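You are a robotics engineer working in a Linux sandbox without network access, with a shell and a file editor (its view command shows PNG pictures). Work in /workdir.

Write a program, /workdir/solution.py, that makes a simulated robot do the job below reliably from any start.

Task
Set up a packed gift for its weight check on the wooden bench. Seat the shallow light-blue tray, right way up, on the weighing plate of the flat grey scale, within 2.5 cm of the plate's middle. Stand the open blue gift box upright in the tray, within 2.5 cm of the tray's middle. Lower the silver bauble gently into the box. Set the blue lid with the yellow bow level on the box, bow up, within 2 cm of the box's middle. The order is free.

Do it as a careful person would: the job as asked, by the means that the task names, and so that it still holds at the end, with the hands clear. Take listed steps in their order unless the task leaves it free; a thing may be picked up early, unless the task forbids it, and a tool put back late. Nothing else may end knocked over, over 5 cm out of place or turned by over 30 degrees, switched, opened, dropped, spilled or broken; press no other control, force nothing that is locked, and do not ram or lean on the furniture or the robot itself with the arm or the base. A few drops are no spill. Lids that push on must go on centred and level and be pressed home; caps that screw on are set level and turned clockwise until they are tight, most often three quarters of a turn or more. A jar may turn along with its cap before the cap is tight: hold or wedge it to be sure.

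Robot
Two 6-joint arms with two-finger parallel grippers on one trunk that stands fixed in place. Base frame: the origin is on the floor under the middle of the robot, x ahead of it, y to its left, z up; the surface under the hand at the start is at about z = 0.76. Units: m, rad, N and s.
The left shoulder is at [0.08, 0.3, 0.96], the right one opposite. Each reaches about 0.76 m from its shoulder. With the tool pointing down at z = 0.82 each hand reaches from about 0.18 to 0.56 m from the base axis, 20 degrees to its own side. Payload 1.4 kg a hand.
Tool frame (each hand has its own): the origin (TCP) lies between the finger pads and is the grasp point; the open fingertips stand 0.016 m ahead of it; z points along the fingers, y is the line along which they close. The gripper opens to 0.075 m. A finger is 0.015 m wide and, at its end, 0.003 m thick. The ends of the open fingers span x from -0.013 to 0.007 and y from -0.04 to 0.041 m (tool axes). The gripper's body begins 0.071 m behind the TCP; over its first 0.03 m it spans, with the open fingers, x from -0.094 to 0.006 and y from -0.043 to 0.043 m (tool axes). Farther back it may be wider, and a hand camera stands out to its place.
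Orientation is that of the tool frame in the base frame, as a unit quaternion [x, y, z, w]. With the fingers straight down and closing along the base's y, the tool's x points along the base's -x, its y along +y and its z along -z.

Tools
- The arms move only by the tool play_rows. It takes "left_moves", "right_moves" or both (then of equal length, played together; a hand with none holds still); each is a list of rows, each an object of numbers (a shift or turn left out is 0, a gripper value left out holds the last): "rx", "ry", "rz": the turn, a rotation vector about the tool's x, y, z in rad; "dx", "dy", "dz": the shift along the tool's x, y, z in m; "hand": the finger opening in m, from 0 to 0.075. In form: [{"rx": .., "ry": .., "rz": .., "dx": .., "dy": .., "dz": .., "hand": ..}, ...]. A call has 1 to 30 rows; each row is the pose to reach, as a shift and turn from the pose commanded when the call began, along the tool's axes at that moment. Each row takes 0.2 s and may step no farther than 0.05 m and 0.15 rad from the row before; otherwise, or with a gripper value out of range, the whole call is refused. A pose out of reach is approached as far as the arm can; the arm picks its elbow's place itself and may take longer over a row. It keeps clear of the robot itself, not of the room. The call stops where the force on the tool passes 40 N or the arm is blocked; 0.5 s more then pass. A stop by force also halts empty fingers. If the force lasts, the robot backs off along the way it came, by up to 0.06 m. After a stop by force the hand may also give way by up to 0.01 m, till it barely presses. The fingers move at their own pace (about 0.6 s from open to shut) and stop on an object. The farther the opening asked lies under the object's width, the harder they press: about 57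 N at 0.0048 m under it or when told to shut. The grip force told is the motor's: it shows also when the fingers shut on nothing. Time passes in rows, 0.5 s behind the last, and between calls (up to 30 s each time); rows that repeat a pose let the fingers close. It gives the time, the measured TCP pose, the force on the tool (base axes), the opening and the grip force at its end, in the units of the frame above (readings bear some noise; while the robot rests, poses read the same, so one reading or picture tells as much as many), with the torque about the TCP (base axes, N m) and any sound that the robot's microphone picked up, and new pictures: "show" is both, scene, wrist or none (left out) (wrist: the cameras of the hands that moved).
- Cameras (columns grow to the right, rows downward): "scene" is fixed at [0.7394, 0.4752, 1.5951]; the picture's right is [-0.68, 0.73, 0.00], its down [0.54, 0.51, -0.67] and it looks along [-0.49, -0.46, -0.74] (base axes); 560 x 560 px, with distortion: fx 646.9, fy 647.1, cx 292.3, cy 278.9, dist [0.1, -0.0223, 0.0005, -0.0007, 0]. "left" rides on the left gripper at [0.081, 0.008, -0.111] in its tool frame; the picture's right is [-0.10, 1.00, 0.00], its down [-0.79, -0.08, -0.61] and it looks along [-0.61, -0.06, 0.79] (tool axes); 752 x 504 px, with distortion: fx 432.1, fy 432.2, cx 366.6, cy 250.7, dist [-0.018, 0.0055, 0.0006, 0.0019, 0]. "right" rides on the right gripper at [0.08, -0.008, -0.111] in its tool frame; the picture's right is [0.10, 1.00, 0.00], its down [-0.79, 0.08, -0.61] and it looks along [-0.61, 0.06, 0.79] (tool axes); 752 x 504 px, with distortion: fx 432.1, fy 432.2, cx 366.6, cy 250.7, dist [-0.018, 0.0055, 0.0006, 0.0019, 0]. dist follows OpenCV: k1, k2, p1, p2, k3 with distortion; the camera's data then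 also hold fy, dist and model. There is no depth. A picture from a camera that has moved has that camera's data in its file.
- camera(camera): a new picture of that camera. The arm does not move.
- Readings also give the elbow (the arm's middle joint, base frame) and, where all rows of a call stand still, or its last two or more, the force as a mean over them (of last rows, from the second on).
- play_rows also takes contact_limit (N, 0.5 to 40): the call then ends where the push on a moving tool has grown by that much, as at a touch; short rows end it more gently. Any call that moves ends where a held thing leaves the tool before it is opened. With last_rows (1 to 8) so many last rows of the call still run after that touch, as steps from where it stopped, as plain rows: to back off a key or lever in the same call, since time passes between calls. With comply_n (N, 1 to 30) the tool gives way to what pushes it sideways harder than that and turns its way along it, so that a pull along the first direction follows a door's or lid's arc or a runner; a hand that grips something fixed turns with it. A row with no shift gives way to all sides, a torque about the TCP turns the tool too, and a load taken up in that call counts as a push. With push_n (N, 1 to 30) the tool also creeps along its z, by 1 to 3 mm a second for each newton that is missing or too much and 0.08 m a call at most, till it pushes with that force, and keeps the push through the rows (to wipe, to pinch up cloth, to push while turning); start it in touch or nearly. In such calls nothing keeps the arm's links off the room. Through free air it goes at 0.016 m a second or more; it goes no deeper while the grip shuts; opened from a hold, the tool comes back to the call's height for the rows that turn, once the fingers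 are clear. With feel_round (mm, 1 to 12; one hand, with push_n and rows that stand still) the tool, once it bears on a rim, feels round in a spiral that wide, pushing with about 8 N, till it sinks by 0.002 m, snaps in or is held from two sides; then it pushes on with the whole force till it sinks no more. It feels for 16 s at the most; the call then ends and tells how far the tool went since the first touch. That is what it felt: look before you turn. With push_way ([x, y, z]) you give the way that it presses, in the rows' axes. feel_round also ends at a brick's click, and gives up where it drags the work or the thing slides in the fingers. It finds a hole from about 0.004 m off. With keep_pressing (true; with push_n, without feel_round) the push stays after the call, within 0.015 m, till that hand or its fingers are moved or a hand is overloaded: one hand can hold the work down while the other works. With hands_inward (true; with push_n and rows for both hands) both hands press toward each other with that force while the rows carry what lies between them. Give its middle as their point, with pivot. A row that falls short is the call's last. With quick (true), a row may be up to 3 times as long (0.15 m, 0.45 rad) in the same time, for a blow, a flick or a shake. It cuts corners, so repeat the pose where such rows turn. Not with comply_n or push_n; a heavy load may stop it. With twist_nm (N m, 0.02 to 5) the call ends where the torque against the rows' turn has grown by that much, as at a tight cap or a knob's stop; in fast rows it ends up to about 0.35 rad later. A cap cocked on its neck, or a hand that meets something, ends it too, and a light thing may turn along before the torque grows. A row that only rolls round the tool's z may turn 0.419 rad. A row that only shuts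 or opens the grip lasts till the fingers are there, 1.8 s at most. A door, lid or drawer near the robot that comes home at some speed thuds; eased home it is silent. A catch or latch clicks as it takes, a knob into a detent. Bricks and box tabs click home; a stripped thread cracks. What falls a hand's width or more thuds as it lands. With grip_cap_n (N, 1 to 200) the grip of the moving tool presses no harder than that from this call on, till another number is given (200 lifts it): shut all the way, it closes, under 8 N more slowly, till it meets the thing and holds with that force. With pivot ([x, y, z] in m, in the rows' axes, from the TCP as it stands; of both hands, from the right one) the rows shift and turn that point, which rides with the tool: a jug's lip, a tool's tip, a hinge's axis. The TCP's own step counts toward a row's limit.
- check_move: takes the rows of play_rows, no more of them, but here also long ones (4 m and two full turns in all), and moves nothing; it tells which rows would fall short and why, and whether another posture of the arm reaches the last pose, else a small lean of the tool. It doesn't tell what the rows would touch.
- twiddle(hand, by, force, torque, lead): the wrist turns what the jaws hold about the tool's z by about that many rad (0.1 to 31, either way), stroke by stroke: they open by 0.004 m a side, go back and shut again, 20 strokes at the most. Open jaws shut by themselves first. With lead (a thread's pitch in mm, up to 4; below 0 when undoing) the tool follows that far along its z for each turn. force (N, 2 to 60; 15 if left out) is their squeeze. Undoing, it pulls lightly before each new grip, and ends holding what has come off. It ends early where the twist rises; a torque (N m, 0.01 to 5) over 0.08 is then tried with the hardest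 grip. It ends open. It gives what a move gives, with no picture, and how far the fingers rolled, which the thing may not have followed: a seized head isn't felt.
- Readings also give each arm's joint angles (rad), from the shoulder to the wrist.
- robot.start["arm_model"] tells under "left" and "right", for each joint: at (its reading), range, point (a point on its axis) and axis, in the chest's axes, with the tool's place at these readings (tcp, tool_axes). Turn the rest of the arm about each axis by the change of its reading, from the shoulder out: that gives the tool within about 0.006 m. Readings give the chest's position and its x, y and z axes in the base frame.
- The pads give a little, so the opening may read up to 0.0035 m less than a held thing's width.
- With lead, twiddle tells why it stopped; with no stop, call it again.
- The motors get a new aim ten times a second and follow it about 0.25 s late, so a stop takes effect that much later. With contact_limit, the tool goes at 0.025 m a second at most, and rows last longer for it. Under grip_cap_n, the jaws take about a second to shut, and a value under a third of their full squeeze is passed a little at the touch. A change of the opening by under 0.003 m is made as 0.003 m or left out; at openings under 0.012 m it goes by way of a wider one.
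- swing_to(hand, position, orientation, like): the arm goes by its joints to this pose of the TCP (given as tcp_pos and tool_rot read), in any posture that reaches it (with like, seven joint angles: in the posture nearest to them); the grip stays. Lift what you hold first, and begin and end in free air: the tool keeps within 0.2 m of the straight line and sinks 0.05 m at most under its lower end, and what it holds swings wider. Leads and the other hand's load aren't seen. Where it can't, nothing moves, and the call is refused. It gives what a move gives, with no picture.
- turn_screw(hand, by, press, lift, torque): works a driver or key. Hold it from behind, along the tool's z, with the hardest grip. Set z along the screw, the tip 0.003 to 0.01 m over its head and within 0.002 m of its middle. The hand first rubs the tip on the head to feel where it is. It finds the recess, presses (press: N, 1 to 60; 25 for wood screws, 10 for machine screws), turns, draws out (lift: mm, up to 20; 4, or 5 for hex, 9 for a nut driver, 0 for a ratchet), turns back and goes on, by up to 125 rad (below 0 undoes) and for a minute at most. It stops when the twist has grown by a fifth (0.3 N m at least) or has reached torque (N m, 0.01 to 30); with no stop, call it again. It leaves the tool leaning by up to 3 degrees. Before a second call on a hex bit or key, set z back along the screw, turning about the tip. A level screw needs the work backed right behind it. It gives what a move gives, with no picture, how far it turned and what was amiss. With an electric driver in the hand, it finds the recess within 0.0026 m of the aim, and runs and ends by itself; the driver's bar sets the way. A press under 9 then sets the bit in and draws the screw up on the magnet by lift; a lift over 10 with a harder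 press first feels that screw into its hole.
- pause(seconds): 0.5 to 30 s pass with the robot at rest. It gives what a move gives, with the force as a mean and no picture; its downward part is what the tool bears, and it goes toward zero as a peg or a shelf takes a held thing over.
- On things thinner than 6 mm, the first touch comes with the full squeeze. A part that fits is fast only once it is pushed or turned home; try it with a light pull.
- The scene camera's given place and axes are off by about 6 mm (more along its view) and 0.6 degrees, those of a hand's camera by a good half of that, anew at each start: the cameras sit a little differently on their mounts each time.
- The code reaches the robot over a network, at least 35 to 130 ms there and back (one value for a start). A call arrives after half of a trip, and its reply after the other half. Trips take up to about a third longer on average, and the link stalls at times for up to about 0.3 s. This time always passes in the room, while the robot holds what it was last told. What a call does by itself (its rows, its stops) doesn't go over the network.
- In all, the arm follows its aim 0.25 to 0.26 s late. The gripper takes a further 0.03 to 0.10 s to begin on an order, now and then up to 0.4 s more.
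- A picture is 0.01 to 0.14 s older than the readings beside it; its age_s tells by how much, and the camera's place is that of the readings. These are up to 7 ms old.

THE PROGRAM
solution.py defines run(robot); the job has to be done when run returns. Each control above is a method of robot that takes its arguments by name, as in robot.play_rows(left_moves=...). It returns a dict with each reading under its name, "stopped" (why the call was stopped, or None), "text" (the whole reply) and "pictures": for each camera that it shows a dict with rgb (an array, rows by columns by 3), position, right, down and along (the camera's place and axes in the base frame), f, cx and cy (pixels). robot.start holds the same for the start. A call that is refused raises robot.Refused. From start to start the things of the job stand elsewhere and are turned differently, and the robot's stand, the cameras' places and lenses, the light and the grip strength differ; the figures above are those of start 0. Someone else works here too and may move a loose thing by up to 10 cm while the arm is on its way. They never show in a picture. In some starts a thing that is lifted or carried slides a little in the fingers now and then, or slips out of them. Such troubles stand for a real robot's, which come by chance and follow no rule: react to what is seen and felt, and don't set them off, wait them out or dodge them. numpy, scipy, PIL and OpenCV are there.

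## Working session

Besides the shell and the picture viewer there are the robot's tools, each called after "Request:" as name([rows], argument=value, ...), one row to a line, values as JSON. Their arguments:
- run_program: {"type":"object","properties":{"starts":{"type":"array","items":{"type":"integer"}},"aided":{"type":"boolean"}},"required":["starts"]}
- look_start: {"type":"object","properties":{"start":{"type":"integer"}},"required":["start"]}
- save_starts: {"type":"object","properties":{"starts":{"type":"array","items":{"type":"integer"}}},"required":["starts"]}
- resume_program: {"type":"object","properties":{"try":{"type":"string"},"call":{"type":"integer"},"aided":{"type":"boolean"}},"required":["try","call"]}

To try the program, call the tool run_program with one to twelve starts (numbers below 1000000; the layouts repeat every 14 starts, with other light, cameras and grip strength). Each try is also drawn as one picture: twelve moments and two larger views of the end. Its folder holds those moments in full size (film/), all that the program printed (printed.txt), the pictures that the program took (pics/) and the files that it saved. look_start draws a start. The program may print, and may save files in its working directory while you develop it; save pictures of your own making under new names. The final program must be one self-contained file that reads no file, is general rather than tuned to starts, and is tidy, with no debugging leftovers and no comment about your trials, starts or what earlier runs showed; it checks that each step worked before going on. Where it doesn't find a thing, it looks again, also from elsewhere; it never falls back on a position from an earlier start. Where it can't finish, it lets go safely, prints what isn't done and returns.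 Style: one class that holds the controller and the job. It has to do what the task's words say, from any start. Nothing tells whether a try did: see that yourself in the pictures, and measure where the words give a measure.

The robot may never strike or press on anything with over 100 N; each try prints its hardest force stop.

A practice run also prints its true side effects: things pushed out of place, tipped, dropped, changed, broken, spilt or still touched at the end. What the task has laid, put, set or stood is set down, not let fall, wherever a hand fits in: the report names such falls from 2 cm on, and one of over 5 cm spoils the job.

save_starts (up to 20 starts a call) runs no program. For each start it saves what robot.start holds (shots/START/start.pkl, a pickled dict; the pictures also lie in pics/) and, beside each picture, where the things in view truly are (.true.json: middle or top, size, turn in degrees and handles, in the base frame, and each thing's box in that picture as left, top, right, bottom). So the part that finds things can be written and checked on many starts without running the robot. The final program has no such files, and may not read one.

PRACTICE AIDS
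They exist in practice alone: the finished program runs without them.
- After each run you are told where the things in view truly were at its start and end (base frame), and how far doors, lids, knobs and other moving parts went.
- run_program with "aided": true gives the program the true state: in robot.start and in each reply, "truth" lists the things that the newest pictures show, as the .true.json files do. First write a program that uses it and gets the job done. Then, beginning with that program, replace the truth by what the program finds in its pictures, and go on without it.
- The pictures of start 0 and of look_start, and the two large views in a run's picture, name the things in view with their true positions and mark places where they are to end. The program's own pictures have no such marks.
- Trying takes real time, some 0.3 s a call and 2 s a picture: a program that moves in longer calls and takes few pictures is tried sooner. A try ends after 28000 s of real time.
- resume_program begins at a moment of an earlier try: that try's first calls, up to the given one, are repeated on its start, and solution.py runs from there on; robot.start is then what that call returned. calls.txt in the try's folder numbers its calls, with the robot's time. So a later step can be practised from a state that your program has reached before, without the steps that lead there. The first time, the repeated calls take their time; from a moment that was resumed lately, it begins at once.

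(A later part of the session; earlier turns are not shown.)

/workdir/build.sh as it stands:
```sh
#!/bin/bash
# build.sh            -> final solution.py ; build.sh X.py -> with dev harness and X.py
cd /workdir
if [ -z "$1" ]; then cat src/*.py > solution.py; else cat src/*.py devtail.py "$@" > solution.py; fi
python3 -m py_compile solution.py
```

View /workdir/runs/040_start4/film.png

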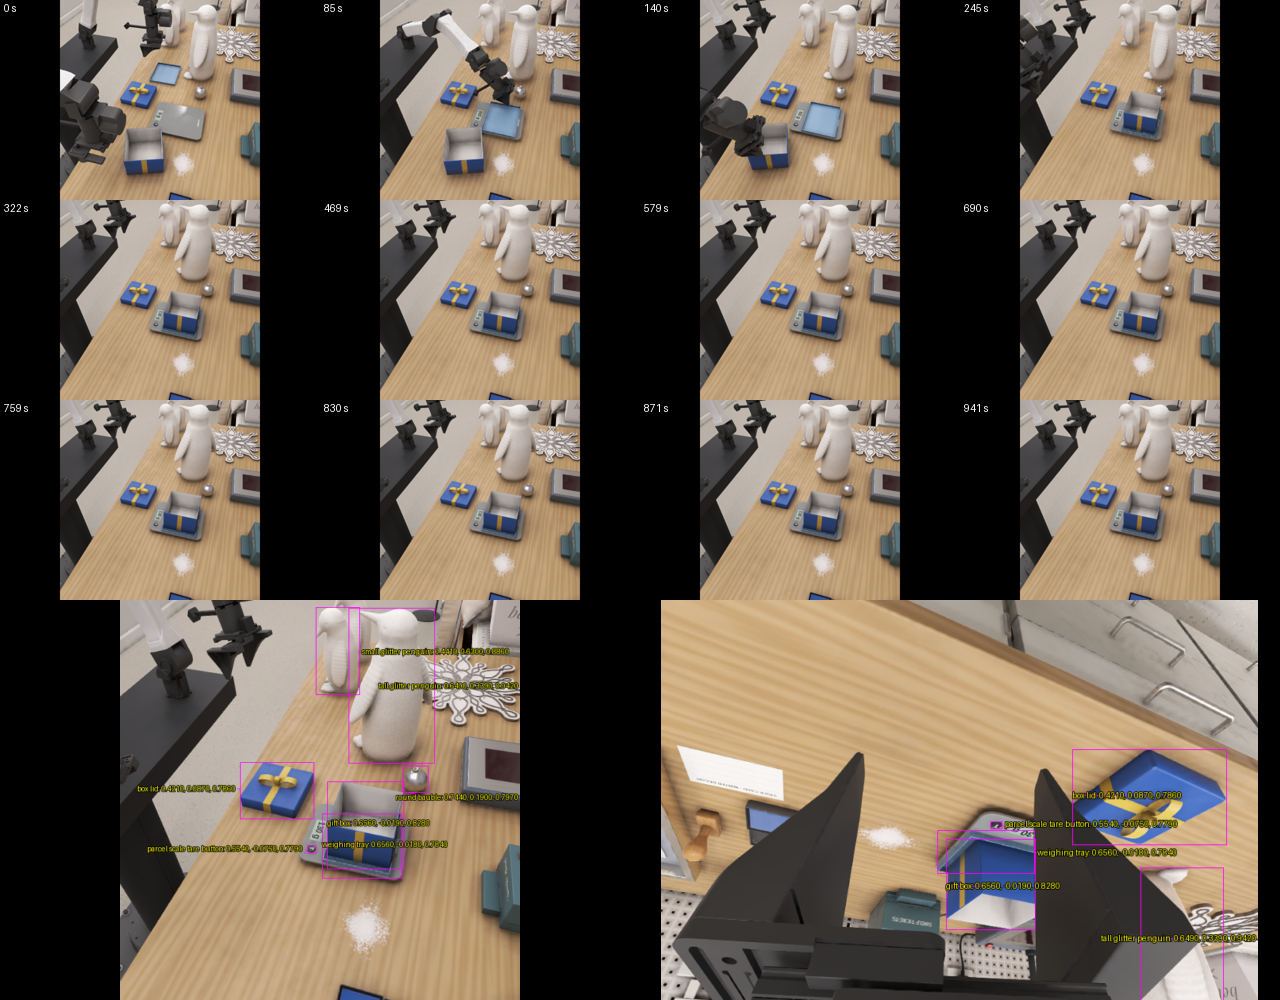

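```bash
cd /workdir && ./build.sh && awk 'length>120' solution.py | wc -l && wc -l src/*.py solution.py && cat src/e_plan.py
```

```text
0
   160 src/a_geom.py
   341 src/b_shapes.py
   378 src/c_vision.py
   452 src/d_core.py
   184 src/e_plan.py
   276 src/f_job.py
  1791 solution.py
  3582 total

    # ------------------------------------------------------------ planning

    def strain(self, hand, goals):
        """A cost for each pose that grows as a joint nears its end, and is infinite out of reach.

        Some reach is kept in reserve until the hand has taken hold, since a thing may hang otherwise than planned."""
        arm, elbow = self.arms[hand], 0.35 if self.held_by(hand) else 0.5
        joints, short = self.joints_for(hand, goals, arm.at)
        least = np.maximum(arm.limits[0], [-np.inf, -np.inf, elbow, -np.inf, 0.25, -np.inf])
        margin = np.minimum(joints - least, arm.limits[1] - joints).min(-1)
        return np.where((short < 5e-4) & (margin > 0.06), 0.06 / np.clip(margin, 0.06, 0.6) - 0.1, np.inf)

    def clearance(self, points, things, hand=None):
        """The least distance of each set of points from these things, and from the hand's fellow and the chest."""
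        distances = [distance_to(name, T, points) for name, T in things.items()]
        if hand:
            other = self.arms[fellow(hand)]
            forearm = np.linspace(*arm_chain(other, other.joints)[2][2:4], 6)
            distances += [distance_to("hand", self.where(fellow(hand)), points) - 0.04,
                          distance_to("chest", self.chest, points) - 0.024]
            distances += [np.linalg.norm(points - place, axis=-1) - 0.085 for place in forearm]
        return np.min(distances + [np.full(points.shape[:-1], 1.0)], axis=(0, -1))

    def cost_along(self, hand, tools, things, gap):
        """The cost of each row of tool poses: of the worst strain in it, and of the least room among these things."""
        cost = np.zeros(len(tools))
        for column in tools.swapaxes(0, 1):
            open_ = np.isfinite(cost)
            if open_.any():
                cost[open_] = np.maximum(cost[open_], self.strain(hand, column[open_]))
        points, open_ = hand_points(gap), np.isfinite(cost)
        placed = apply_each(tools[open_].reshape(-1, 4, 4), points)
        room = np.minimum(self.clearance(placed, things, hand), placed[:, points[:, 2] < -0.03, 2].min(1) - BENCH_Z)
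        cost[open_] += crowding(room.reshape(-1, tools.shape[1]).min(1))
        return 2 * cost

    def nearness_to_others(self, tools, gap):
        """A cost for each pose that grows as the hand comes near to things that are not part of the job."""
        unknown = OVER_BENCH[binary_opening(~self.free, np.ones((3, 3)))]
        unknown = unknown[self.clearance(unknown[:, None], self.things()) > 0.06]
        corners = apply_each(tools, np.vstack(gripper_solids(gap) + WRIST_SOLIDS))
        distances = KDTree(unknown[:, :2]).query(corners[..., :2])[0]
        return 20 * ramp(distances.min(1), 0.12, 0) ** 3

    def seat_offset(self, name):
        """How far off the middle of its base a thing is set: the tray allows for the lid pushing it on, and the box
        leaves the hand room to take the bauble."""
        if name == "box":
            aside = self.relation("tray", "bauble")[0][0, 3]
            return np.array([-0.011 * np.sign(aside) * ramp(abs(aside), 0.16, 0.145), 0])
        return np.array([0, -0.005 * (name == "tray")])

    def choose_way(self, name, hand, hold, grips, costs):
        """The best of these grips (with their costs so far) and the best way to bring a thing onto its base with it."""
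        base = self.where(BASES[name])
        homeward = apply(inverse(base), self.arms[hand].points[0])[:2]
        if name == "bauble":
            ways = ways_down(grips[0], homeward)
        else:
            ways = ways_in(name, self.seat_offset(name), yaw_of(inverse(base) @ self.where(name)), homeward)
        stages = np.array([[*way.poses[:-3:-1], way.poses[0], nudged(way.poses[1], difference(*way.poses[:2]) / 2)]
                           for way in ways])
        tools = base @ stages[:, None] @ grips[None, :, None]
        things = self.things(name, *[BASES[name]] * (name != "bauble"))
        total = self.cost_along(hand, np.concatenate(tools), things, hold.widths[1]).reshape(len(ways), -1)
        total += costs + np.array([[way.cost] for way in ways])
        i, j = np.unravel_index(total.argmin(), total.shape)
        return SimpleNamespace(cost=total[i, j], hand=hand, hold=hold, grip=grips[j], way=ways[i])

    def grip_costs(self, name, T, hand, hold):
        """What each grip of a hold costs on a thing that stands at T. Grips like those already tried cost more."""
        tools = T @ hold.poses
        raised = shifted(tools, UP * hold.rise)
        costs = self.cost_along(hand, np.stack([tools, raised, raised @ pose((0, 0, -BACK))], 1),
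                                self.things(name), hold.opening)
        costs += hold.costs + (name == "bauble") * self.nearness_to_others(tools, hold.opening)
        tried = [grip for *attempt, grip in self.attempts if attempt == [name, hand]]
        return costs + 0.35 * sum(0.3 + 0.7 * ramp(apart(hold.poses, grip), 0.06, 0) for grip in tried) ** 2

    def choose_grip(self, name, T):
        """The best hand, grip and way for bringing a thing from T to its place.

        A delicate hold is only for a thing that has not been handled yet."""
        plans = [SimpleNamespace(cost=np.inf)]
        for hand, hold in product(HANDS, HOLDS[name]):
            if hold.delicate and name in self.handled:
                continue
            costs = self.grip_costs(name, T, hand, hold)
            chosen = np.argsort(costs)[:min(np.isfinite(costs).sum(), 1 if name == "bauble" else len(costs))]
            if len(chosen):
                plans.append(self.choose_way(name, hand, hold, hold.poses[chosen], costs[chosen]))
        return min(plans, key=lambda plan: plan.cost)

    def free_places(self, name):
        """Other poses for a thing, on the bare bench before the robot; the nearest first."""
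        T = self.where(name)
        places = np.array([flat_pose(x, y, BENCH_Z + SHAPES[name].radius, quarter * np.pi / 2)
                           for x, y, quarter in product((0.32, 0.36, 0.4), np.arange(-0.28, 0.29, 0.04), range(4))])
        points = apply_each(places, thing_points(name))
        bare = distance_to(name, T, points) < 0.03
        for view in self.views.values():
            bare |= before_wood(view, apply(inverse(self.where(view.camera)), points))
        clear = self.clearance(points, self.things(name)) > 0.02
        places = places[(bare.mean(1) > 0.8) & clear & (apart(places, T) > 0.03)]
        return places[np.argsort(apart(places, T, 0.04))]

    def bulk(self, hand, gap=0.0):
        """Points (tool frame) that fill a hand and what it holds."""
        points, load = hand_points(max(gap, self.gap(hand))), self.held_by(hand)
        return np.vstack([points, apply(self.frames[load].pose, thing_points(load))]) if load else points

    def depth(self, hand):
        """How deep a hand or its load reaches in among the things under it; below 0 where it is over them."""
        return depth_among(self.things(self.held_by(hand)), apply(self.where(hand), self.bulk(hand)))

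    def withdraw(self, hand):
        """Lifts a hand out from among things; where it cannot reach straight up, it leans back as it rises."""
        T, rise = self.where(hand), self.depth(hand) + 0.014
        if rise > 0.006:
            outward = (T[:3, 3] - self.arms[hand].points[0]) * [1, 1, 0]
            outward /= np.linalg.norm(outward)
            goals = nudged(T, np.array([np.r_[UP * rise - outward * back, np.cross(outward, UP) * lean]
                                        for back, lean in ((0, 0), (0, 0.08), (0, 0.16), (0.01, 0.16), (0.03, 0.16))]))
            costs = np.minimum(self.strain(hand, goals), 9) + 0.5 * np.arange(len(goals))
            self.glide(hand, goals[costs.argmin()], 0.015)

    def route(self, hand, goal, gap):
        """The lowest clear way to a pose: it runs sideways near the robot and reaches out along x."""
        start, points, things = self.where(hand), self.bulk(hand, gap), self.things(self.held_by(hand))

        def room_along(way):
            placed = apply_each(way, points)
            return np.minimum(self.clearance(placed, things, hand), placed[..., 2].min(1) - BENCH_Z + 0.006)

        near, far = sorted((start, goal), key=lambda T: T[0, 3])
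        halfway = nudged(start, difference(goal, start) / 2)
        corner = np.array([max(near[0, 3], PARK_REACH), far[1, 3], halfway[2, 3]]) - halfway[:3, 3]
        for bend in (1.0, 0.6, 0.0) if np.linalg.norm(corner) > 0.06 else (0.0,):
            middle = shifted(halfway, bend * corner)
            way = np.vstack([[start], between(start, middle), between(middle, goal)[1:], [goal]])
            wanted = np.min([room_along(way[[end]]) - 0.003 + 0.1 * apart(way, way[end]) for end in (0, -1)], axis=0)
            while way[:, 2, 3].max() < BENCH_Z + 0.36:
                blocked = room_along(way)[1:-1] < np.minimum(wanted, 0.018)[1:-1]
                if not blocked.any():
                    if np.isfinite(self.strain(hand, way[apart(way, start) > 0.02])).all():
                        return way
                    break
                way[:, 2, 3] = taut(way[:, 2, 3] + np.pad(0.007 * (np.convolve(blocked, np.ones(3))[1:-1] > 0), 1))
        raise Trouble(f"the {hand} hand has no clear way")

    def travel(self, hand, goal, gap=None):
        self.withdraw(hand)
        if apart(goal, self.where(hand)) > 0.025:
            self.sweep(hand, self.route(hand, goal, gap or 0.0), gap=gap)
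        elif gap and abs(gap - self.gap(hand)) > 0.003:
            self.set_fingers(hand, gap)

    def watch(self, hand, target, wary=False):
        """Brings a free hand to where its camera has a good, slanting view of a point; if `wary`, well away from
        whatever else may stand there."""
        arm, mount = self.arms[hand], self.frames[hand + "_camera"].pose
        ahead = target - arm.points[0]
        sight = mount[:3, :3] @ [0, -0.27, 0.96]
        poses, costs = [], []
        for swing in np.radians([-30, -15, 0, 15, 30]):
            for tilt in np.radians([5, 15, 25, 35, 45]):
                for distance in (0.3, 0.34, 0.38, 0.43, 0.5):
                    axes = hand_axes(np.arctan2(ahead[1], ahead[0]) + swing, tilt)
                    poses.append(pose(target - axes @ (mount[:3, 3] + distance * sight), axes))
                    costs.append(4 * distance + abs(tilt - 0.35) + 0.6 * abs(swing))
        poses = np.array(poses)
        clear = self.clearance(apply_each(poses, hand_points(OPEN)), self.things(), hand)
        costs = costs + self.strain(hand, poses) + crowding(clear / 2.5)
        if wary:
            near = np.max([self.nearness_to_others(shifted(poses, (-back, 0, 0)), OPEN) for back in (0, 0.08, 0.16)], 0)
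            costs += np.where(near < 2.5, near, np.inf)
        if not np.isfinite(costs.min()):
            raise Trouble(f"the {hand} hand has no place to watch from")
        self.travel(hand, poses[costs.argmin()], OPEN)

    def park(self, hand):
        side = 1 if hand == "left" else -1
        self.travel(hand, pose((PARK_REACH, 0.27 * side, PARK_HEIGHT), hand_axes(-0.3 * side, 0.26)), OPEN)
```

```bash
cd /workdir && cat src/f_job.py
```

```text
    # ------------------------------------------------------------ finding

    def find(self, name):
        """Looks for a thing till a hand's camera has vouched for it: where it was, where the pictures hint at it, and
        then all over the bench."""
        self.look("scene")
        targets = [self.where(name)[:3, 3]] if name in self.frames else []
        targets += [T[:3, 3] for T, _ in self.sightings(name)]
        targets += [np.array([x, y + LOOKOUT_SHIFTS[self.vain_searches], BENCH_Z]) for x, y in LOOKOUTS]
        for target in targets:
            hand = HANDS[int(target[1] < 0)]
            self.park(fellow(hand))
            try:
                self.watch(hand, target, wary=True)
            except Trouble:
                continue
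            self.look(hand)
            if (self.seen(name) or self.seek(name)) and name in self.vouched:
                self.park(hand)
                return
        self.park(hand)
        if name != "bauble" or name not in self.handled or not self.is_placed(name):
            self.vain_searches += 1
            raise Trouble(f"the {name} is nowhere to be seen")
        # It left the fingers over the box and has not come out of it: the walls hide it.
        self.vouched.add(name)

    def confirm(self, names, *cameras):
        """Looks again and makes sure of these things. Of a held bauble, which the fingers hide, their gap tells."""
        self.look(*cameras)
        for name in names:
            parent = self.frames[name].parent
            felt = name == "bauble" and parent in HANDS and self.holds(parent)
            if not (self.seen(name) or felt or self.seek_near(name)):
                raise Trouble(f"the {name} is not where it was")

    def is_placed(self, name):
        T = self.relation(BASES[name], name)[0]
        return (np.abs(T[:3, 3] - SEATS[name]) < SLACK[name]).all() and lean_of(T) < LEAN_SLACK[name]

    def way_to_middle(self):
        """The level shift that would bring the tray to the middle of the plate."""
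        return (apply(self.where("scale"), PLATE_MIDDLE) - self.where("tray")[:3, 3]) * (1 - UP)

    def is_gone(self, name):
        """Whether the current views show something else where a thing should be."""
        match = 0
        for view in self.views.values():
            T = self.relation(view.camera, name)[0]
            match += colour_match(view, name, T[None, :3, :3], T[None, :3, 3], self.others_in(view, name))[0][0]
        return match < -0.1

    def survey(self):
        """Clears the hands away, looks at everything and notes which things are in their places."""
        for hand in HANDS:
            self.let_go(hand)
        for hand in sorted(HANDS, key=lambda hand: self.where(hand)[0, 3]):
            self.park(hand)
        self.look("scene", *HANDS)
        built_in = {BASES[name] for name in self.placed} | self.placed
        lost = [name for name in SEARCH_ORDER if not self.seen(name) and (name not in built_in or self.is_gone(name))]
        lost = [name for name in lost if not self.seek(name)]
        for name in SEARCH_ORDER:
            if name in lost or name not in self.vouched:
                self.find(name)
        placed = {name for name in BASES if self.is_placed(name)}
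        if np.linalg.norm(self.way_to_middle()) > OFF_MIDDLE:
            placed -= {"tray", "lid"}
        for name, base in BASES.items():
            if name in placed and self.frames[name].parent != base:
                self.seat(name)
                self.attach(name, base)
        self.placed = placed

    # ------------------------------------------------------------ handling

    def holds(self, hand):
        least, most = self.hold.widths
        return least <= self.gap(hand) < most and self.readings[hand + "_grip_force"] > 4

    def pick(self, name, hand, hold, grip):
        def above(rise, back=0.0):
            return shifted(self.where(name) @ grip @ pose((0, 0, -back)), UP * rise)

        self.attempts.append((name, hand, grip))
        self.travel(hand, above(hold.rise, BACK), hold.opening)
        self.confirm([name], "scene", hand)
        last = (self.creep, ON_CAP) if hold.delicate else (self.settle, FINE)
        for rise, approach, tolerance in ((hold.rise, self.settle, ROUGH), (0.0, *last)):
            for _ in range(3):
                if not np.isfinite(self.cost_along(hand, above(rise)[None, None], self.things(name), hold.opening)[0]):
                    raise Trouble(f"the {hand} hand cannot get at the {name}")
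                approach(hand, above(rise), tolerance)
                self.confirm([name], "scene", hand)
                if self.is_at(hand, above(rise), tolerance):
                    break
            else:
                raise Trouble(f"the {hand} hand does not come to the {name}")
        self.hold, self.put_aside_at = hold, self.where(hand)
        self.handled.add(name)
        if name == "bauble":
            self.set_fingers(hand, 0.0, 10, grip_cap_n=7)
        self.set_fingers(hand, 0.0, 6, grip_cap_n=hold.squeeze)
        self.loosen(name, LOOSE)
        self.attach(name, hand)
        if not self.holds(hand):
            raise Trouble(f"the {hand} hand did not get hold of the {name}")
        self.glide(hand, shifted(self.where(hand), UP * 0.02), 0.012)
        self.loosen(name, LOOSE)
        self.confirm([name], "scene", hand)

    def tool_for(self, name, place):
        """The hand's pose that has a held thing at this place in the frame of its base."""
        return self.where(BASES[name]) @ place @ inverse(self.frames[name].pose)

    def steer(self, name, hand, way, stage, cameras, tolerance):
        """Brings a held thing to a stage of its way, by what the cameras show of it and its base."""
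        def aim():
            return hand, self.tool_for(name, way.poses[stage]), tolerance, apply(self.frames[name].pose, way.lead)

        for leeway in (1.6, 1.6, 2.0, 2.4, 2.8):
            self.settle(*aim())
            self.loosen(name, SHAKEN)
            self.confirm([name], *cameras)
            if not self.seen(BASES[name]) and self.is_gone(BASES[name]):
                raise Trouble(f"the {BASES[name]} is not where it was")
            if self.is_at(*aim(), leeway=leeway):
                return
        raise Trouble(f"the {name} does not come over its place")

    def touch_down(self, hand, goal):
        """Lowers a held thing till it bears; at the goal it would just touch."""
        for depth in (0.002, 0.004, 0.006):
            self.glide(hand, shifted(goal, -UP * depth), 0.005, free=False)
            if self.where(hand)[2, 3] < goal[2, 3] + 0.001:
                break

    def fit_in(self, name, hand, way, cameras):
        """Slides a leaning thing till its low side bears and brings it level; says whether it went in."""
        base = self.where(BASES[name])
        for place in way.poses[2:-1]:
            self.glide(hand, base @ place @ inverse(self.frames[name].pose), 0.004, free=False)
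        self.loosen(name, LOOSE / 2)
        self.allow_for_push()
        self.confirm([name], *cameras)
        T = self.relation(BASES[name], name)[0]
        highest = apply(T, rounded_ring(*SHAPES[name].half, 0))[:, 2].max()
        return (np.abs(T[:2, 3]) < CLOSE_FIT[name]).all() and highest < SHAPES[BASES[name]].height - 0.003

    def centre_tray(self, hand, way, cameras):
        """Slides the tray toward the middle of the plate by the held lid, whose rim reaches over the box in it."""
        for _ in range(5):
            shift = self.way_to_middle()
            if np.linalg.norm(shift) < OFF_MIDDLE / 2:
                break
            shift *= min(1, 0.025 / np.linalg.norm(shift))
            self.glide(hand, shifted(self.tool_for("lid", way.poses[-1]), shift + UP * 0.012), 0.004, free=False)
            tray = self.frames["tray"]
            tray.pose = shifted(tray.pose, shift @ self.where(tray.parent)[:3, :3])
            self.loosen("lid", LOOSE / 2)
            self.allow_for_push()
            self.seat("lid")
            self.confirm(["lid"], *cameras)

    def release(self, name, hand, way_out=()):
        self.set_fingers(hand, min(self.gap(hand) + self.hold.parting, OPEN), 3)
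        self.attach(name, None)
        self.loosen(name, LOOSE)
        self.allow_for_push()
        for goal in way_out:
            self.glide(hand, goal, 0.012)
        self.withdraw(hand)

    def make_handy(self, name, bound):
        """Moves a thing to a free place from which it costs less than the bound; says whether there was one."""
        self.look("scene", *HANDS)
        hold, best = HOLDS[name][0], None
        taking = np.array([self.grip_costs(name, self.where(name), hand, hold) for hand in HANDS])
        for place in self.free_places(name)[:12]:
            costs = taking + [self.grip_costs(name, place, hand, hold) for hand in HANDS]
            onward = self.choose_grip(name, place).cost if np.isfinite(costs.min()) else np.inf
            if onward < bound:
                bound, best = onward - 0.3, (place, *np.unravel_index(costs.argmin(), costs.shape))
        if best:
            place, i, j = best
            self.pick(name, HANDS[i], hold, hold.poses[j])
            self.put_aside_at = place @ inverse(self.frames[name].pose)
            self.let_go(HANDS[i])
        return bool(best)

    def bring(self, name):
        plan = self.choose_grip(name, self.where(name))
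        if plan.cost >= AWKWARD[name] and self.make_handy(name, plan.cost - 1.5):
            return
        if not np.isfinite(plan.cost):
            raise Trouble(f"no hand can bring the {name} to its place")
        hand, base, close_fit = plan.hand, BASES[name], name in CLOSE_FIT
        self.pick(name, hand, plan.hold, plan.grip)
        plan = self.choose_way(name, hand, plan.hold, inverse(self.frames[name].pose)[None], 0.0)
        if not np.isfinite(plan.cost):
            raise Trouble(f"the {name} hangs so that it cannot be brought to its place")
        way, cameras = plan.way, ("scene", hand)
        self.travel(hand, self.tool_for(name, way.poses[0]))
        self.loosen(name, LOOSE / 2)
        self.look(*cameras)
        if close_fit or not self.seen(base) or name == "tray" and not self.seen(name):
            self.watch(fellow(hand), apply(self.where(base), SEATS[name]))
            cameras = ("scene", fellow(hand))
            self.confirm([name, base], *cameras)
        for _ in range(3):
            for stage, tolerance in enumerate(STAGE_TOLERANCES[name]):
                self.steer(name, hand, way, stage, cameras, tolerance)
            if not close_fit or self.fit_in(name, hand, way, cameras):
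                break
        else:
            raise Trouble(f"the {name} does not go in")
        if name == "lid":
            self.centre_tray(hand, way, cameras)
        self.touch_down(hand, self.tool_for(name, way.poses[-1]))
        self.release(name, hand, self.tool_for(name, way.poses[1::-1]) if name == "bauble" else ())
        if name == "bauble":
            self.drop_estimate(name)
        if name == "lid":
            self.seat(name)
        self.look(*cameras)

    def drop_estimate(self, name):
        """Takes it that a thing has come to stand on what is under it."""
        T = self.where(name)
        floor = floor_at(name, self.things(name), T[None, :3, 3])[0] + SHAPES[name].radius
        self.assume(name, flat_pose(*T[:2, 3], floor, yaw_of(T)), 2 * LOOSE)

    def let_go(self, hand):
        """Sets down what a hand still holds: where it was taken up if there is a way there, else where it is."""
        name = self.held_by(hand)
        if name and self.holds(hand):
            with suppress(Trouble):
                self.park(fellow(hand))
                self.travel(hand, shifted(self.put_aside_at, UP * self.hold.rise))
            self.touch_down(hand, shifted(self.where(hand), UP * min(self.depth(hand), 0)))
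            self.release(name, hand)
        elif name:
            self.release(name, hand)
            self.drop_estimate(name)
            self.vouched.discard(name)

    # ------------------------------------------------------------ the job

    def first_look(self):
        for camera, picture in self.robot.start["pictures"].items():
            self.take(camera, picture)
        for name in SEARCH_ORDER:
            self.seek(name)

    def run(self):
        self.first_look()
        for rounds_left in range(ROUNDS, -1, -1):
            try:
                self.survey()
                # A tray with the box in it is not lifted again; it is slid into place with the lid.
                waiting = [name for name in BASES
                           if name not in self.placed and (name != "tray" or "box" not in self.placed)]
                if not waiting or not rounds_left:
                    break
                self.bring(waiting[0])
            except (Trouble, self.robot.Refused) as trouble:
                print(f"Trouble: {trouble}.")
                if self.vain_searches == len(LOOKOUT_SHIFTS):
                    break
        waiting = [name for name in BASES if name not in self.placed]
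        print(f"Not in place: {', '.join(waiting)}." if waiting else "The gift is packed and stands on the scale.")


def run(robot):
    GiftJob(robot).run()
```

```bash
cd /workdir && cat src/b_shapes.py
```

```text
# ---------------------------------------------------------------- shapes of the things and the gripper

BENCH_Z = 0.76
SCALE_HEIGHT, PLATE_MIDDLE = 0.018, np.array([0.0, 0.018, 0.018])
TRAY_FLOOR, BOX_FLOOR, WALL = 0.002, 0.004, 0.003
BOW = np.array([[-0.046, -0.01, 0.03], [0.046, 0.01, 0.052]])

# Mixes of red, green and blue that fall off across an edge, and the least fall per pixel that counts.
BLUE_MIX, COOL_MIX, GREY_MIX, GREEN_MIX, DARK_MIX, ANY_MIX = range(6)
MIXES = np.array([[-1.0, -0.2, 0.8], [-1.0, 0.0, 1.0], [-0.64, 0.0, 1.0],
                  [-1.2, 2.4, -1.0], [-0.4, 0.0, -0.6]], np.float32)
LEAST_FALL = np.array([0.06, 0.025, 0.018, 0.025, 0.04, 0.025])
SIDES = [(np.array([a, b, 0.0]), np.array([-b, a, 0.0])) for a, b in ((1, 0), (0, 1), (-1, 0), (0, -1))]


def rounded_ring(half_x, half_y, z, radius=0.0, steps=1):
    return np.array([[sx * (half_x - radius + radius * np.cos(a)), sy * (half_y - radius + radius * np.sin(a)), z]
                     for sx in (-1, 1) for sy in (-1, 1) for a in np.linspace(0, np.pi / 2, steps)])


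def mark(start, end, normal, falling, mix):
    """An edge drawn on a face with this normal; the colour mix falls off toward `falling`."""
    return SimpleNamespace(ends=np.array([start, end], float), normal=np.array(normal, float),
                           falling=np.array(falling, float), mix=mix)


def patch(colour, normal, xs, ys, zs, weight=1.0):
    """A grid of spots that show a colour when seen from the side of the normal."""
    return [(colour, (x, y, z), normal, weight) for x in xs for y in ys for z in zs]


def make_shape(colour, mix, half, height, hull, marks, spots, symmetry, outlined=np.inf):
    """A shape whose frame is at the middle of its underside.

    From the height `outlined` up, its outline shows from above only."""
    for normal, along in SIDES:
        reach, width = np.abs(normal[:2]) @ half, np.abs(along[:2]) @ half
        for s in np.linspace(-0.85, 0.85, 5):
            place = normal * (reach + 0.007) + along * s * width
            spots += [("beside", place, normal, 1.0), ("beside", place + UP * height, -normal, 1.0)]
    return SimpleNamespace(colour=colour, mix=mix, half=np.array(half), height=height, radius=0.0, hull=np.vstack(hull),
                           marks=marks, symmetry=symmetry, outlined=outlined,
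                           spots=[np.array(column) for column in zip(*spots)])


def wrapped_sides(half, low, high):
    """The marks and spots of four blue walls, two of which bear the ribbon."""
    marks = [mark((s * 0.0091, f * (half + 0.0005), low), (s * 0.0091, f * (half + 0.0005), high),
                  (0, f, 0), (-s, 0, 0), BLUE_MIX)
             for s in (-1, 1) for f in (-1, 1)]
    levels = np.linspace(high, low, int((high - low) / 0.025) + 2)[:-1] - 0.006
    spots = [("yellow" if s == 0 and normal[1] else "blue", normal * half + along * s + UP * z, normal, 1.0)
             for normal, along in SIDES for s in (-0.056, -0.028, 0, 0.028, 0.056) for z in levels]
    return marks, spots


def tray_shape():
    spots = patch("pale", UP, np.linspace(-0.076, 0.076, 7), np.linspace(-0.061, 0.061, 6), [0.008])
    return make_shape("pale", COOL_MIX, (0.085, 0.07), 0.012, [rounded_ring(0.085, 0.0699, z) for z in (0, 0.0119)],
                      [], spots, np.pi)


def box_shape():
    half, height = 0.065, 0.0972
    marks, spots = wrapped_sides(half, 0.004, height - 0.004)
    marks += [mark(0.0646 * (n + t) + UP * height, 0.0646 * (n - t) + UP * height, n, -n, BLUE_MIX) for n, t in SIDES]
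    spots += patch("liner", UP, np.linspace(-0.055, 0.055, 5), np.linspace(-0.055, 0.055, 5), [height])
    return make_shape("blue", BLUE_MIX, (half, half), height, [rounded_ring(half, half, z) for z in (0, height)],
                      marks, spots, np.pi, height)


def lid_shape():
    half, height = 0.0696, 0.0296
    marks, spots = wrapped_sides(half, 0.002, height - 0.003)
    marks += [mark((s * 0.0091, f * 0.024, height + 0.0005), (s * 0.0091, f * 0.065, height + 0.0005),
                   UP, (-s, 0, 0), BLUE_MIX)
              for s in (-1, 1) for f in (-1, 1)]
    spots += patch("blue", UP, (-0.061, -0.04, -0.02, 0.02, 0.04, 0.061), (-0.061, -0.038, 0.038, 0.061), [height])
    spots += patch("blue", UP, (-0.061, 0.061), (-0.013, 0.013), [height])
    spots += patch("yellow", UP, [0], np.linspace(-0.06, 0.06, 7), [height], 1.5)
    spots += patch("yellow", UP, (-0.035, -0.02, 0.02, 0.035), [0], [height + 0.015], 1.5)
    hull = [rounded_ring(half - inset, half - inset, z, 0.002, 2)
            for inset, z in ((0, 0), (0, height - 0.0034), (0.001, height - 0.001), (0.0034, height))]
    return make_shape("blue", BLUE_MIX, (half, half), height, hull, marks, spots, np.pi)


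def scale_shape():
    top = SCALE_HEIGHT
    corners = [(-0.0301, -0.0975, top), (0.0301, -0.0975, top), (0.0301, -0.0731, top), (-0.0301, -0.0731, top)]
    marks = [mark(corners[i], corners[(i + 1) % 4], UP, SIDES[i - 1][0], GREEN_MIX) for i in range(4)]
    spots = patch("grey", UP, np.linspace(-0.074, 0.074, 6), np.linspace(-0.06, 0.098, 6), [top])
    spots += patch("grey", UP, (-0.07, -0.045), [-0.095], [top]) + patch("button", UP, [0.055], [-0.086], [top], 2.0)
    spots += patch("green", UP, (-0.023, 0.023), (-0.091, -0.08), [top], 1.5)
    hull = [rounded_ring(0.085 - inset, 0.1102 - inset, z, 0.019 - inset, 5)
            for inset, z in ((0, 0.0161), (0.0016, top))]
    return make_shape("grey", GREY_MIX, (0.085, 0.11), top, hull, marks, spots, 2 * np.pi)


def bauble_shape():
    """The frame is at the ball's middle; the spots lie on a disc that faces the camera, y upward."""
    radius = 0.03
    rings = (("shiny", 0.25, 0.004, 6), ("shiny", 0.6, 0.006, 12), ("beside", 1.2, 0, 18))
    spots = [(colour, (share * radius * np.cos(a), share * radius * np.sin(a) + lift, 0), UP, 1.0)
             for colour, share, lift, count in rings
             for a in np.arange(count) * 2 * np.pi / count]
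    return SimpleNamespace(colour="shiny", mix=ANY_MIX, half=np.array([radius, radius]), height=radius, radius=radius,
                           spots=[np.array(column) for column in zip(*spots)], symmetry=0.0)


SHAPES = dict(lid=lid_shape(), tray=tray_shape(), box=box_shape(), scale=scale_shape(), bauble=bauble_shape())

# A finger's outline as the hand's camera sees it, and the solids that hide the view: x, outward from the pad, z.
FINGER_EDGES = (((0.005, 0.0032, 0.0175), (0.005, 0.0068, -0.0025), (0, 1, 0)),
                ((0.005, 0.0083, -0.0105), (0.005, 0.0189, -0.0355), (0, 1, 0)),
                ((-0.012, 0.0004, 0.0115), (-0.029, -0.001, -0.0235), (0, -1, 0)),
                ((0.003, -0.0006, 0.0193), (0.003, 0.0026, 0.0193), (0.6, 0, 0.8)))
FINGER_SOLIDS = (((0.003, 0, 0.02), (0.003, 0.003, 0.02), (-0.012, 0, 0.016),
                  (0.005, 0.008, -0.007), (-0.022, -0.001, -0.01)),
                 ((0.005, 0.008, -0.007), (-0.022, -0.001, -0.01), (0.005, 0.024, -0.046), (0.006, 0.024, -0.066),
                  (-0.05, -0.001, -0.066), (-0.05, 0.016, -0.036)),
                 ((-0.05, 0.016, -0.036), (-0.094, 0.024, -0.056), (-0.094, 0.024, -0.07), (-0.094, 0.008, -0.07),
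                  (-0.01, 0.02, -0.066)))
PALM_SOLID = np.array([[x, y, z] for x, z in ((0.006, -0.06), (0.006, -0.11), (-0.05, -0.1)) for y in (-0.045, 0.045)])
OPEN = 0.075


def cuboid(xs, ys, zs):
    return np.array([(x, y, z) for x in xs for y in ys for z in zs])


WRIST_SOLIDS = [cuboid((-0.094, 0.006), (-0.045, 0.045), (-0.085, -0.066)),
                cuboid((-0.078, -0.01), (-0.034, 0.034), (-0.15, -0.085)),
                cuboid((-0.12, -0.01), (-0.034, 0.034), (-0.2, -0.135)),
                cuboid((0.072, 0.1), (-0.02, 0.02), (-0.13, -0.105)),
                cuboid((-0.01, 0.08), (-0.012, 0.012), (-0.124, -0.11))]


def finger_shape(gap):
    marks = [mark(*(np.array([a, b]) + [0, gap / 2, 0]) * [1, side, 1], (0.6, 0, -0.8),
                  np.array(falling) * [1, side, 1], DARK_MIX)
             for side in (-1, 1) for a, b, falling in FINGER_EDGES]
    return SimpleNamespace(radius=0.0, hull=[], marks=marks)


def gripper_solids(gap):
    return [PALM_SOLID] + [(np.array(solid) + [0, gap / 2, 0]) * [1, side, 1]
                           for side in (-1, 1) for solid in FINGER_SOLIDS]


def bounds_of(name):
    """The low and high corners of one block that stands for a thing."""
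    shape = SHAPES[name]
    if shape.radius:
        return np.full(3, -0.85 * shape.radius), np.full(3, 0.85 * shape.radius)
    return np.r_[-shape.half, 0], np.r_[shape.half, shape.height]


def arm_links(arm):
    """Solids round the upper arm and the forearm."""
    places = arm_chain(arm, arm.joints)[2]
    corners = cuboid((-0.025, 0.025), (-0.025, 0.025), (-0.025, 0.025))
    return [np.vstack([places[i] + corners, places[i + 1] + corners]) for i in (1, 2, 3)]


def open_walls(half_x, half_y, height, floor):
    return [((-half_x, -half_y, 0), (half_x, half_y, floor))] + [
        ((x0, y0, 0), (x1, y1, height)) for x0, y0, x1, y1 in (
            (-half_x, -half_y, WALL - half_x, half_y), (half_x - WALL, -half_y, half_x, half_y),
            (-half_x, -half_y, half_x, WALL - half_y), (-half_x, half_y - WALL, half_x, half_y))]


# What a thing is made of when it comes to keeping clear of it: blocks with their low and high corners.
BLOCKS = {name: np.array(blocks) for name, blocks in dict(
    tray=open_walls(0.085, 0.07, 0.012, TRAY_FLOOR), box=open_walls(0.065, 0.065, 0.097, BOX_FLOOR),
    lid=[((-0.07, -0.07, 0), (0.07, 0.07, 0.03)), BOW],
    scale=[((-0.085, -0.11, 0), (0.085, 0.11, SCALE_HEIGHT)), ((0.045, -0.096, 0), (0.065, -0.076, 0.024))],
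    bauble=[((-0.008, -0.008, 0), (0.008, 0.008, 0.045))],
    hand=[(solid.min(0), solid.max(0)) for solid in WRIST_SOLIDS + gripper_solids(OPEN)],
    chest=[((-0.3, -0.41, -0.165), (0.154, 0.41, -0.106)), ((-0.3, -0.04, -0.5), (0.04, 0.04, 0.7)),
           ((-0.3, 0.26, -0.16), (0.1, 0.34, 0.04)), ((-0.3, -0.34, -0.16), (0.1, -0.26, 0.04))]).items()}


def distance_to(name, T, points):
    local = apply(inverse(T), points)
    distance = np.linalg.norm(local, axis=-1) - SHAPES[name].radius if name == "bauble" else np.inf
    for low, high in BLOCKS[name]:
        beyond = np.maximum(low - local, local - high)
        distance = np.minimum(distance, np.linalg.norm(np.maximum(beyond, 0), axis=-1) + np.minimum(beyond.max(-1), 0))
    return distance


def filled(solids, spacing=0.012):
    """Points that fill convex solids, given by their corners."""
    points = [np.linspace(a, b, 2 + int(np.linalg.norm(b - a) / spacing))
              for solid in solids for a, b in combinations(solid, 2)]
    points = np.vstack(solids + points)
    return points[np.unique(np.round(points / spacing), axis=0, return_index=True)[1]]


def hand_points(gap):
    return np.vstack([filled(gripper_solids(gap), 0.008), filled(WRIST_SOLIDS, 0.02)])


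def thing_points(name):
    points = filled([cuboid(*zip(*bounds_of(name)))], 0.015)
    if name == "bauble":
        lengths = np.maximum(np.linalg.norm(points, axis=1, keepdims=True), 0.01)
        return np.vstack([points / lengths, -UP]) * SHAPES[name].radius
    return points


def depth_among(things, points):
    """How far the points have to rise to be over the bench and over every thing they stand above or in."""
    depth = BENCH_Z - points[:, 2].min()
    for name, T in things.items():
        local = apply(inverse(T), points)
        over = (np.abs(local[:, :2]) < SHAPES[name].half + 0.005).all(1)
        depth = np.max((BLOCKS[name][:, 1, 2].max() - local[:, 2])[over], initial=depth)
    return depth


# ---------------------------------------------------------------- grips

TILTS = np.radians(np.arange(5, 62, 4))
TIP = np.array([[0.003, 0, 0.02], [-0.012, 0, 0.016]])
HEADINGS = np.radians(np.arange(0, 360, 10))


def pinch(x, y, z, heading, tilt):
    """The tool's pose with the lower end of its fingertips at a place."""
    axes = hand_axes(heading, tilt)
    tip = TIP @ axes.T
    return pose(np.array([x, y, z]) - np.r_[(axes @ [-0.004, 0, 0.013])[:2], tip[:, 2].min()], axes)


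def wall_grips(name, low):
    half = SHAPES[name].half - WALL / 2
    return [(pinch(*(normal[:2] * half + way * shift * along[:2]), low,
                   np.arctan2(way * along[1], way * along[0]), tilt),
             tilt + 12 * abs(shift))
            for normal, along in SIDES for way in (-1, 1)
            for shift in (-0.03, -0.015, 0, 0.015, 0.03) for tilt in TILTS]


def bow_grips():
    """Grips on the bow's knot, which sits a little askew on the lid."""
    return [(pinch(0, 0, 0.032, heading + 0.1, tilt), tilt)
            for heading in (0, np.pi) for tilt in np.radians(np.arange(5, 82, 4))]


def round_grips(place, point, cost):
    """Grips from all sides that have a point of the pads (tool frame) at a place (the heading along x)."""
    return [(flat_pose(0, 0, 0, heading) @ pose(place, hand_axes(0, tilt)) @ pose(-np.array(point)), tilt + cost)
            for heading in HEADINGS for tilt in TILTS]


def make_hold(grips, opening, widths, parting, rise, squeeze, delicate=False):
    """Tool poses (in the thing's frame) with their costs, the fingers' gap before and during the hold and how much
    it widens after, the height to come down from, and the grip force."""
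    poses, costs = (np.array(column) for column in zip(*grips))
    return SimpleNamespace(poses=poses, costs=costs, opening=opening, widths=widths, parting=parting, rise=rise,
                           squeeze=squeeze, delicate=delicate)


# A hold round the bauble's ball is the surer one. Held by its cap it reaches farther into a box that stands far off.
HOLDS = dict(
    tray=[make_hold(wall_grips("tray", TRAY_FLOOR + 0.001), 0.024, (0.0002, 0.009), 0.012, 0.025, 25)],
    box=[make_hold(wall_grips("box", SHAPES["box"].height - 0.028), 0.036, (0.0002, 0.009), 0.019, 0.042, 25)],
    lid=[make_hold(bow_grips(), 0.046, (0.01, 0.026), 0.019, 0.03, 25)],
    bauble=[make_hold(round_grips((0, 0, 0), (-0.004, 0, 0.008), 0), OPEN, (0.05, 0.062), 0.0065, 0.042, 12),
            make_hold(round_grips((-0.0012, 0, 0.0319), (0.005, 0, 0.017), 8),
                      0.036, (0.009, 0.02), 0.012, 0.028, 15, True)])


# ---------------------------------------------------------------- ways of setting things down

# In the order of the job: what each thing goes on, its place there, and how far it may end from that.
BASES = dict(tray="scale", box="tray", bauble="box", lid="box")
SEATS = dict(tray=PLATE_MIDDLE, box=UP * TRAY_FLOOR, bauble=UP * (BOX_FLOOR + 0.03), lid=UP * 0.0704)
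SLACK = dict(tray=(0.02, 0.02, 0.01), box=(0.02, 0.006, 0.005), bauble=(0.045, 0.045, 0.02), lid=(0.015, 0.015, 0.006))
LEAN_SLACK = dict(tray=0.1, box=0.042, bauble=np.inf, lid=0.05)
OFF_MIDDLE = 0.02

# The play (m, rad) that a thing has in its place, and how far off the middle a close fit may seem while it goes in.
FREE = np.inf
PLAY = dict(tray=(FREE, FREE, 0.0004, 0.002, 0.002, FREE), box=(FREE, 0.0015, 0.0004, 0.002, 0.002, 0.02),
            bauble=(FREE, FREE, 0.0004, FREE, FREE, FREE), lid=(0.0015, 0.0015, FREE, FREE, FREE, 0.02))
CLOSE_FIT = dict(box=(0.02, 0.006), lid=(0.006, 0.006))

# Stages: lean, shift toward the low side, height over the seat. The box and the lid fit closely: they go in with
# one side low, slide till that side bears, and only then come level. The lid has a low corner, and its two walls
# there come to bear in turn, since one that bears would drag the box along before the other.
STAGES = dict(tray=((0, 0, 0.022), (0, 0, 0.01), (0, 0, 0)),
              box=((0.12, -0.007, 0.028), (0.12, -0.007, 0.004), (0.12, 0.004, 0.003), (0.11, 0.004, -0.002),
                   (0, 0.003, -0.001), (0, 0.002, 0)),
              lid=((0.19, 0.006, 0.042), (0.19, 0.006, 0.017),
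                   (0.19, (-0.005, 0.006), 0.017), (0.19, (-0.005, -0.007), 0.017),
                   (0, (-0.006, -0.008), 0.014), (0, -0.0005, 0)))


def floor_at(name, things, places):
    """The height at which a thing would stand at each of these places."""
    floor = np.full(len(places), BENCH_Z)
    while name in BASES:
        base = BASES[name]
        if base in things:
            over = (np.abs(apply(inverse(things[base]), places)[:, :2]) < SHAPES[base].half).all(1)
            floor[over] = np.maximum(floor[over], things[base][2, 3] + SEATS[name][2] - SHAPES[name].radius)
        name = base
    return floor


def ways_in(name, offset, yaw, homeward):
    """The ways onto a base, in whose frame the thing now has this yaw and the arm stands toward `homeward`.

    Each has the thing's poses at the stages, in that frame, and the point of it that leads."""
    low, order = np.where(homeward < 0, -1, 1) * [name == "lid", 1], np.argsort(-np.abs(homeward))
    pivot = np.r_[low * SHAPES[name].half * (name in CLOSE_FIT), 0]
    axis = np.cross(UP, np.r_[low, 0]) / np.linalg.norm(low)
    poses = np.array([pose(SEATS[name] + np.r_[offset + low * np.resize(shift, 2)[order], lift] + pivot,
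                           turn(axis * lean))
                      for lean, shift, lift in STAGES[name]]) @ pose(-pivot)
    return [SimpleNamespace(poses=poses @ flat_pose(0, 0, 0, goal), lead=pivot @ turn(UP * goal),
                            cost=0.12 * abs(wrapped(goal - yaw)))
            for goal in np.arange(0, 4, 2 if name == "tray" else 1) * np.pi / 2]


def ways_down(grip, homeward):
    """The bauble's ways down the box. They end `short` of its floor only where the hand cannot go deeper."""
    away = min((normal for normal, _ in SIDES), key=lambda normal: normal[:2] @ homeward)
    ways = []
    for swing, tilt in product(np.radians([-20, -10, 0, 10, 20]), TILTS[3:]):
        high, low = (hand_axes(np.arctan2(away[1], away[0]) + swing, tilt + more) @ grip[:3, :3].T
                     for more in (0.17, 0))
        for offset, short in product((-0.008, 0, 0.008, 0.016, 0.024), (0, 0.008, 0.016, 0.026, 0.036)):
            heights = np.outer([0.106, short + 0.035, short], UP)
            places = SEATS["bauble"] + np.outer([-0.008, offset, offset], away) + heights
            ways.append(SimpleNamespace(poses=pose(places, np.array([high, low, low])), lead=UP * 0.03,
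                                        cost=12 * abs(offset) + 2 * lean_of(low) + 500 * short))
    return ways
```

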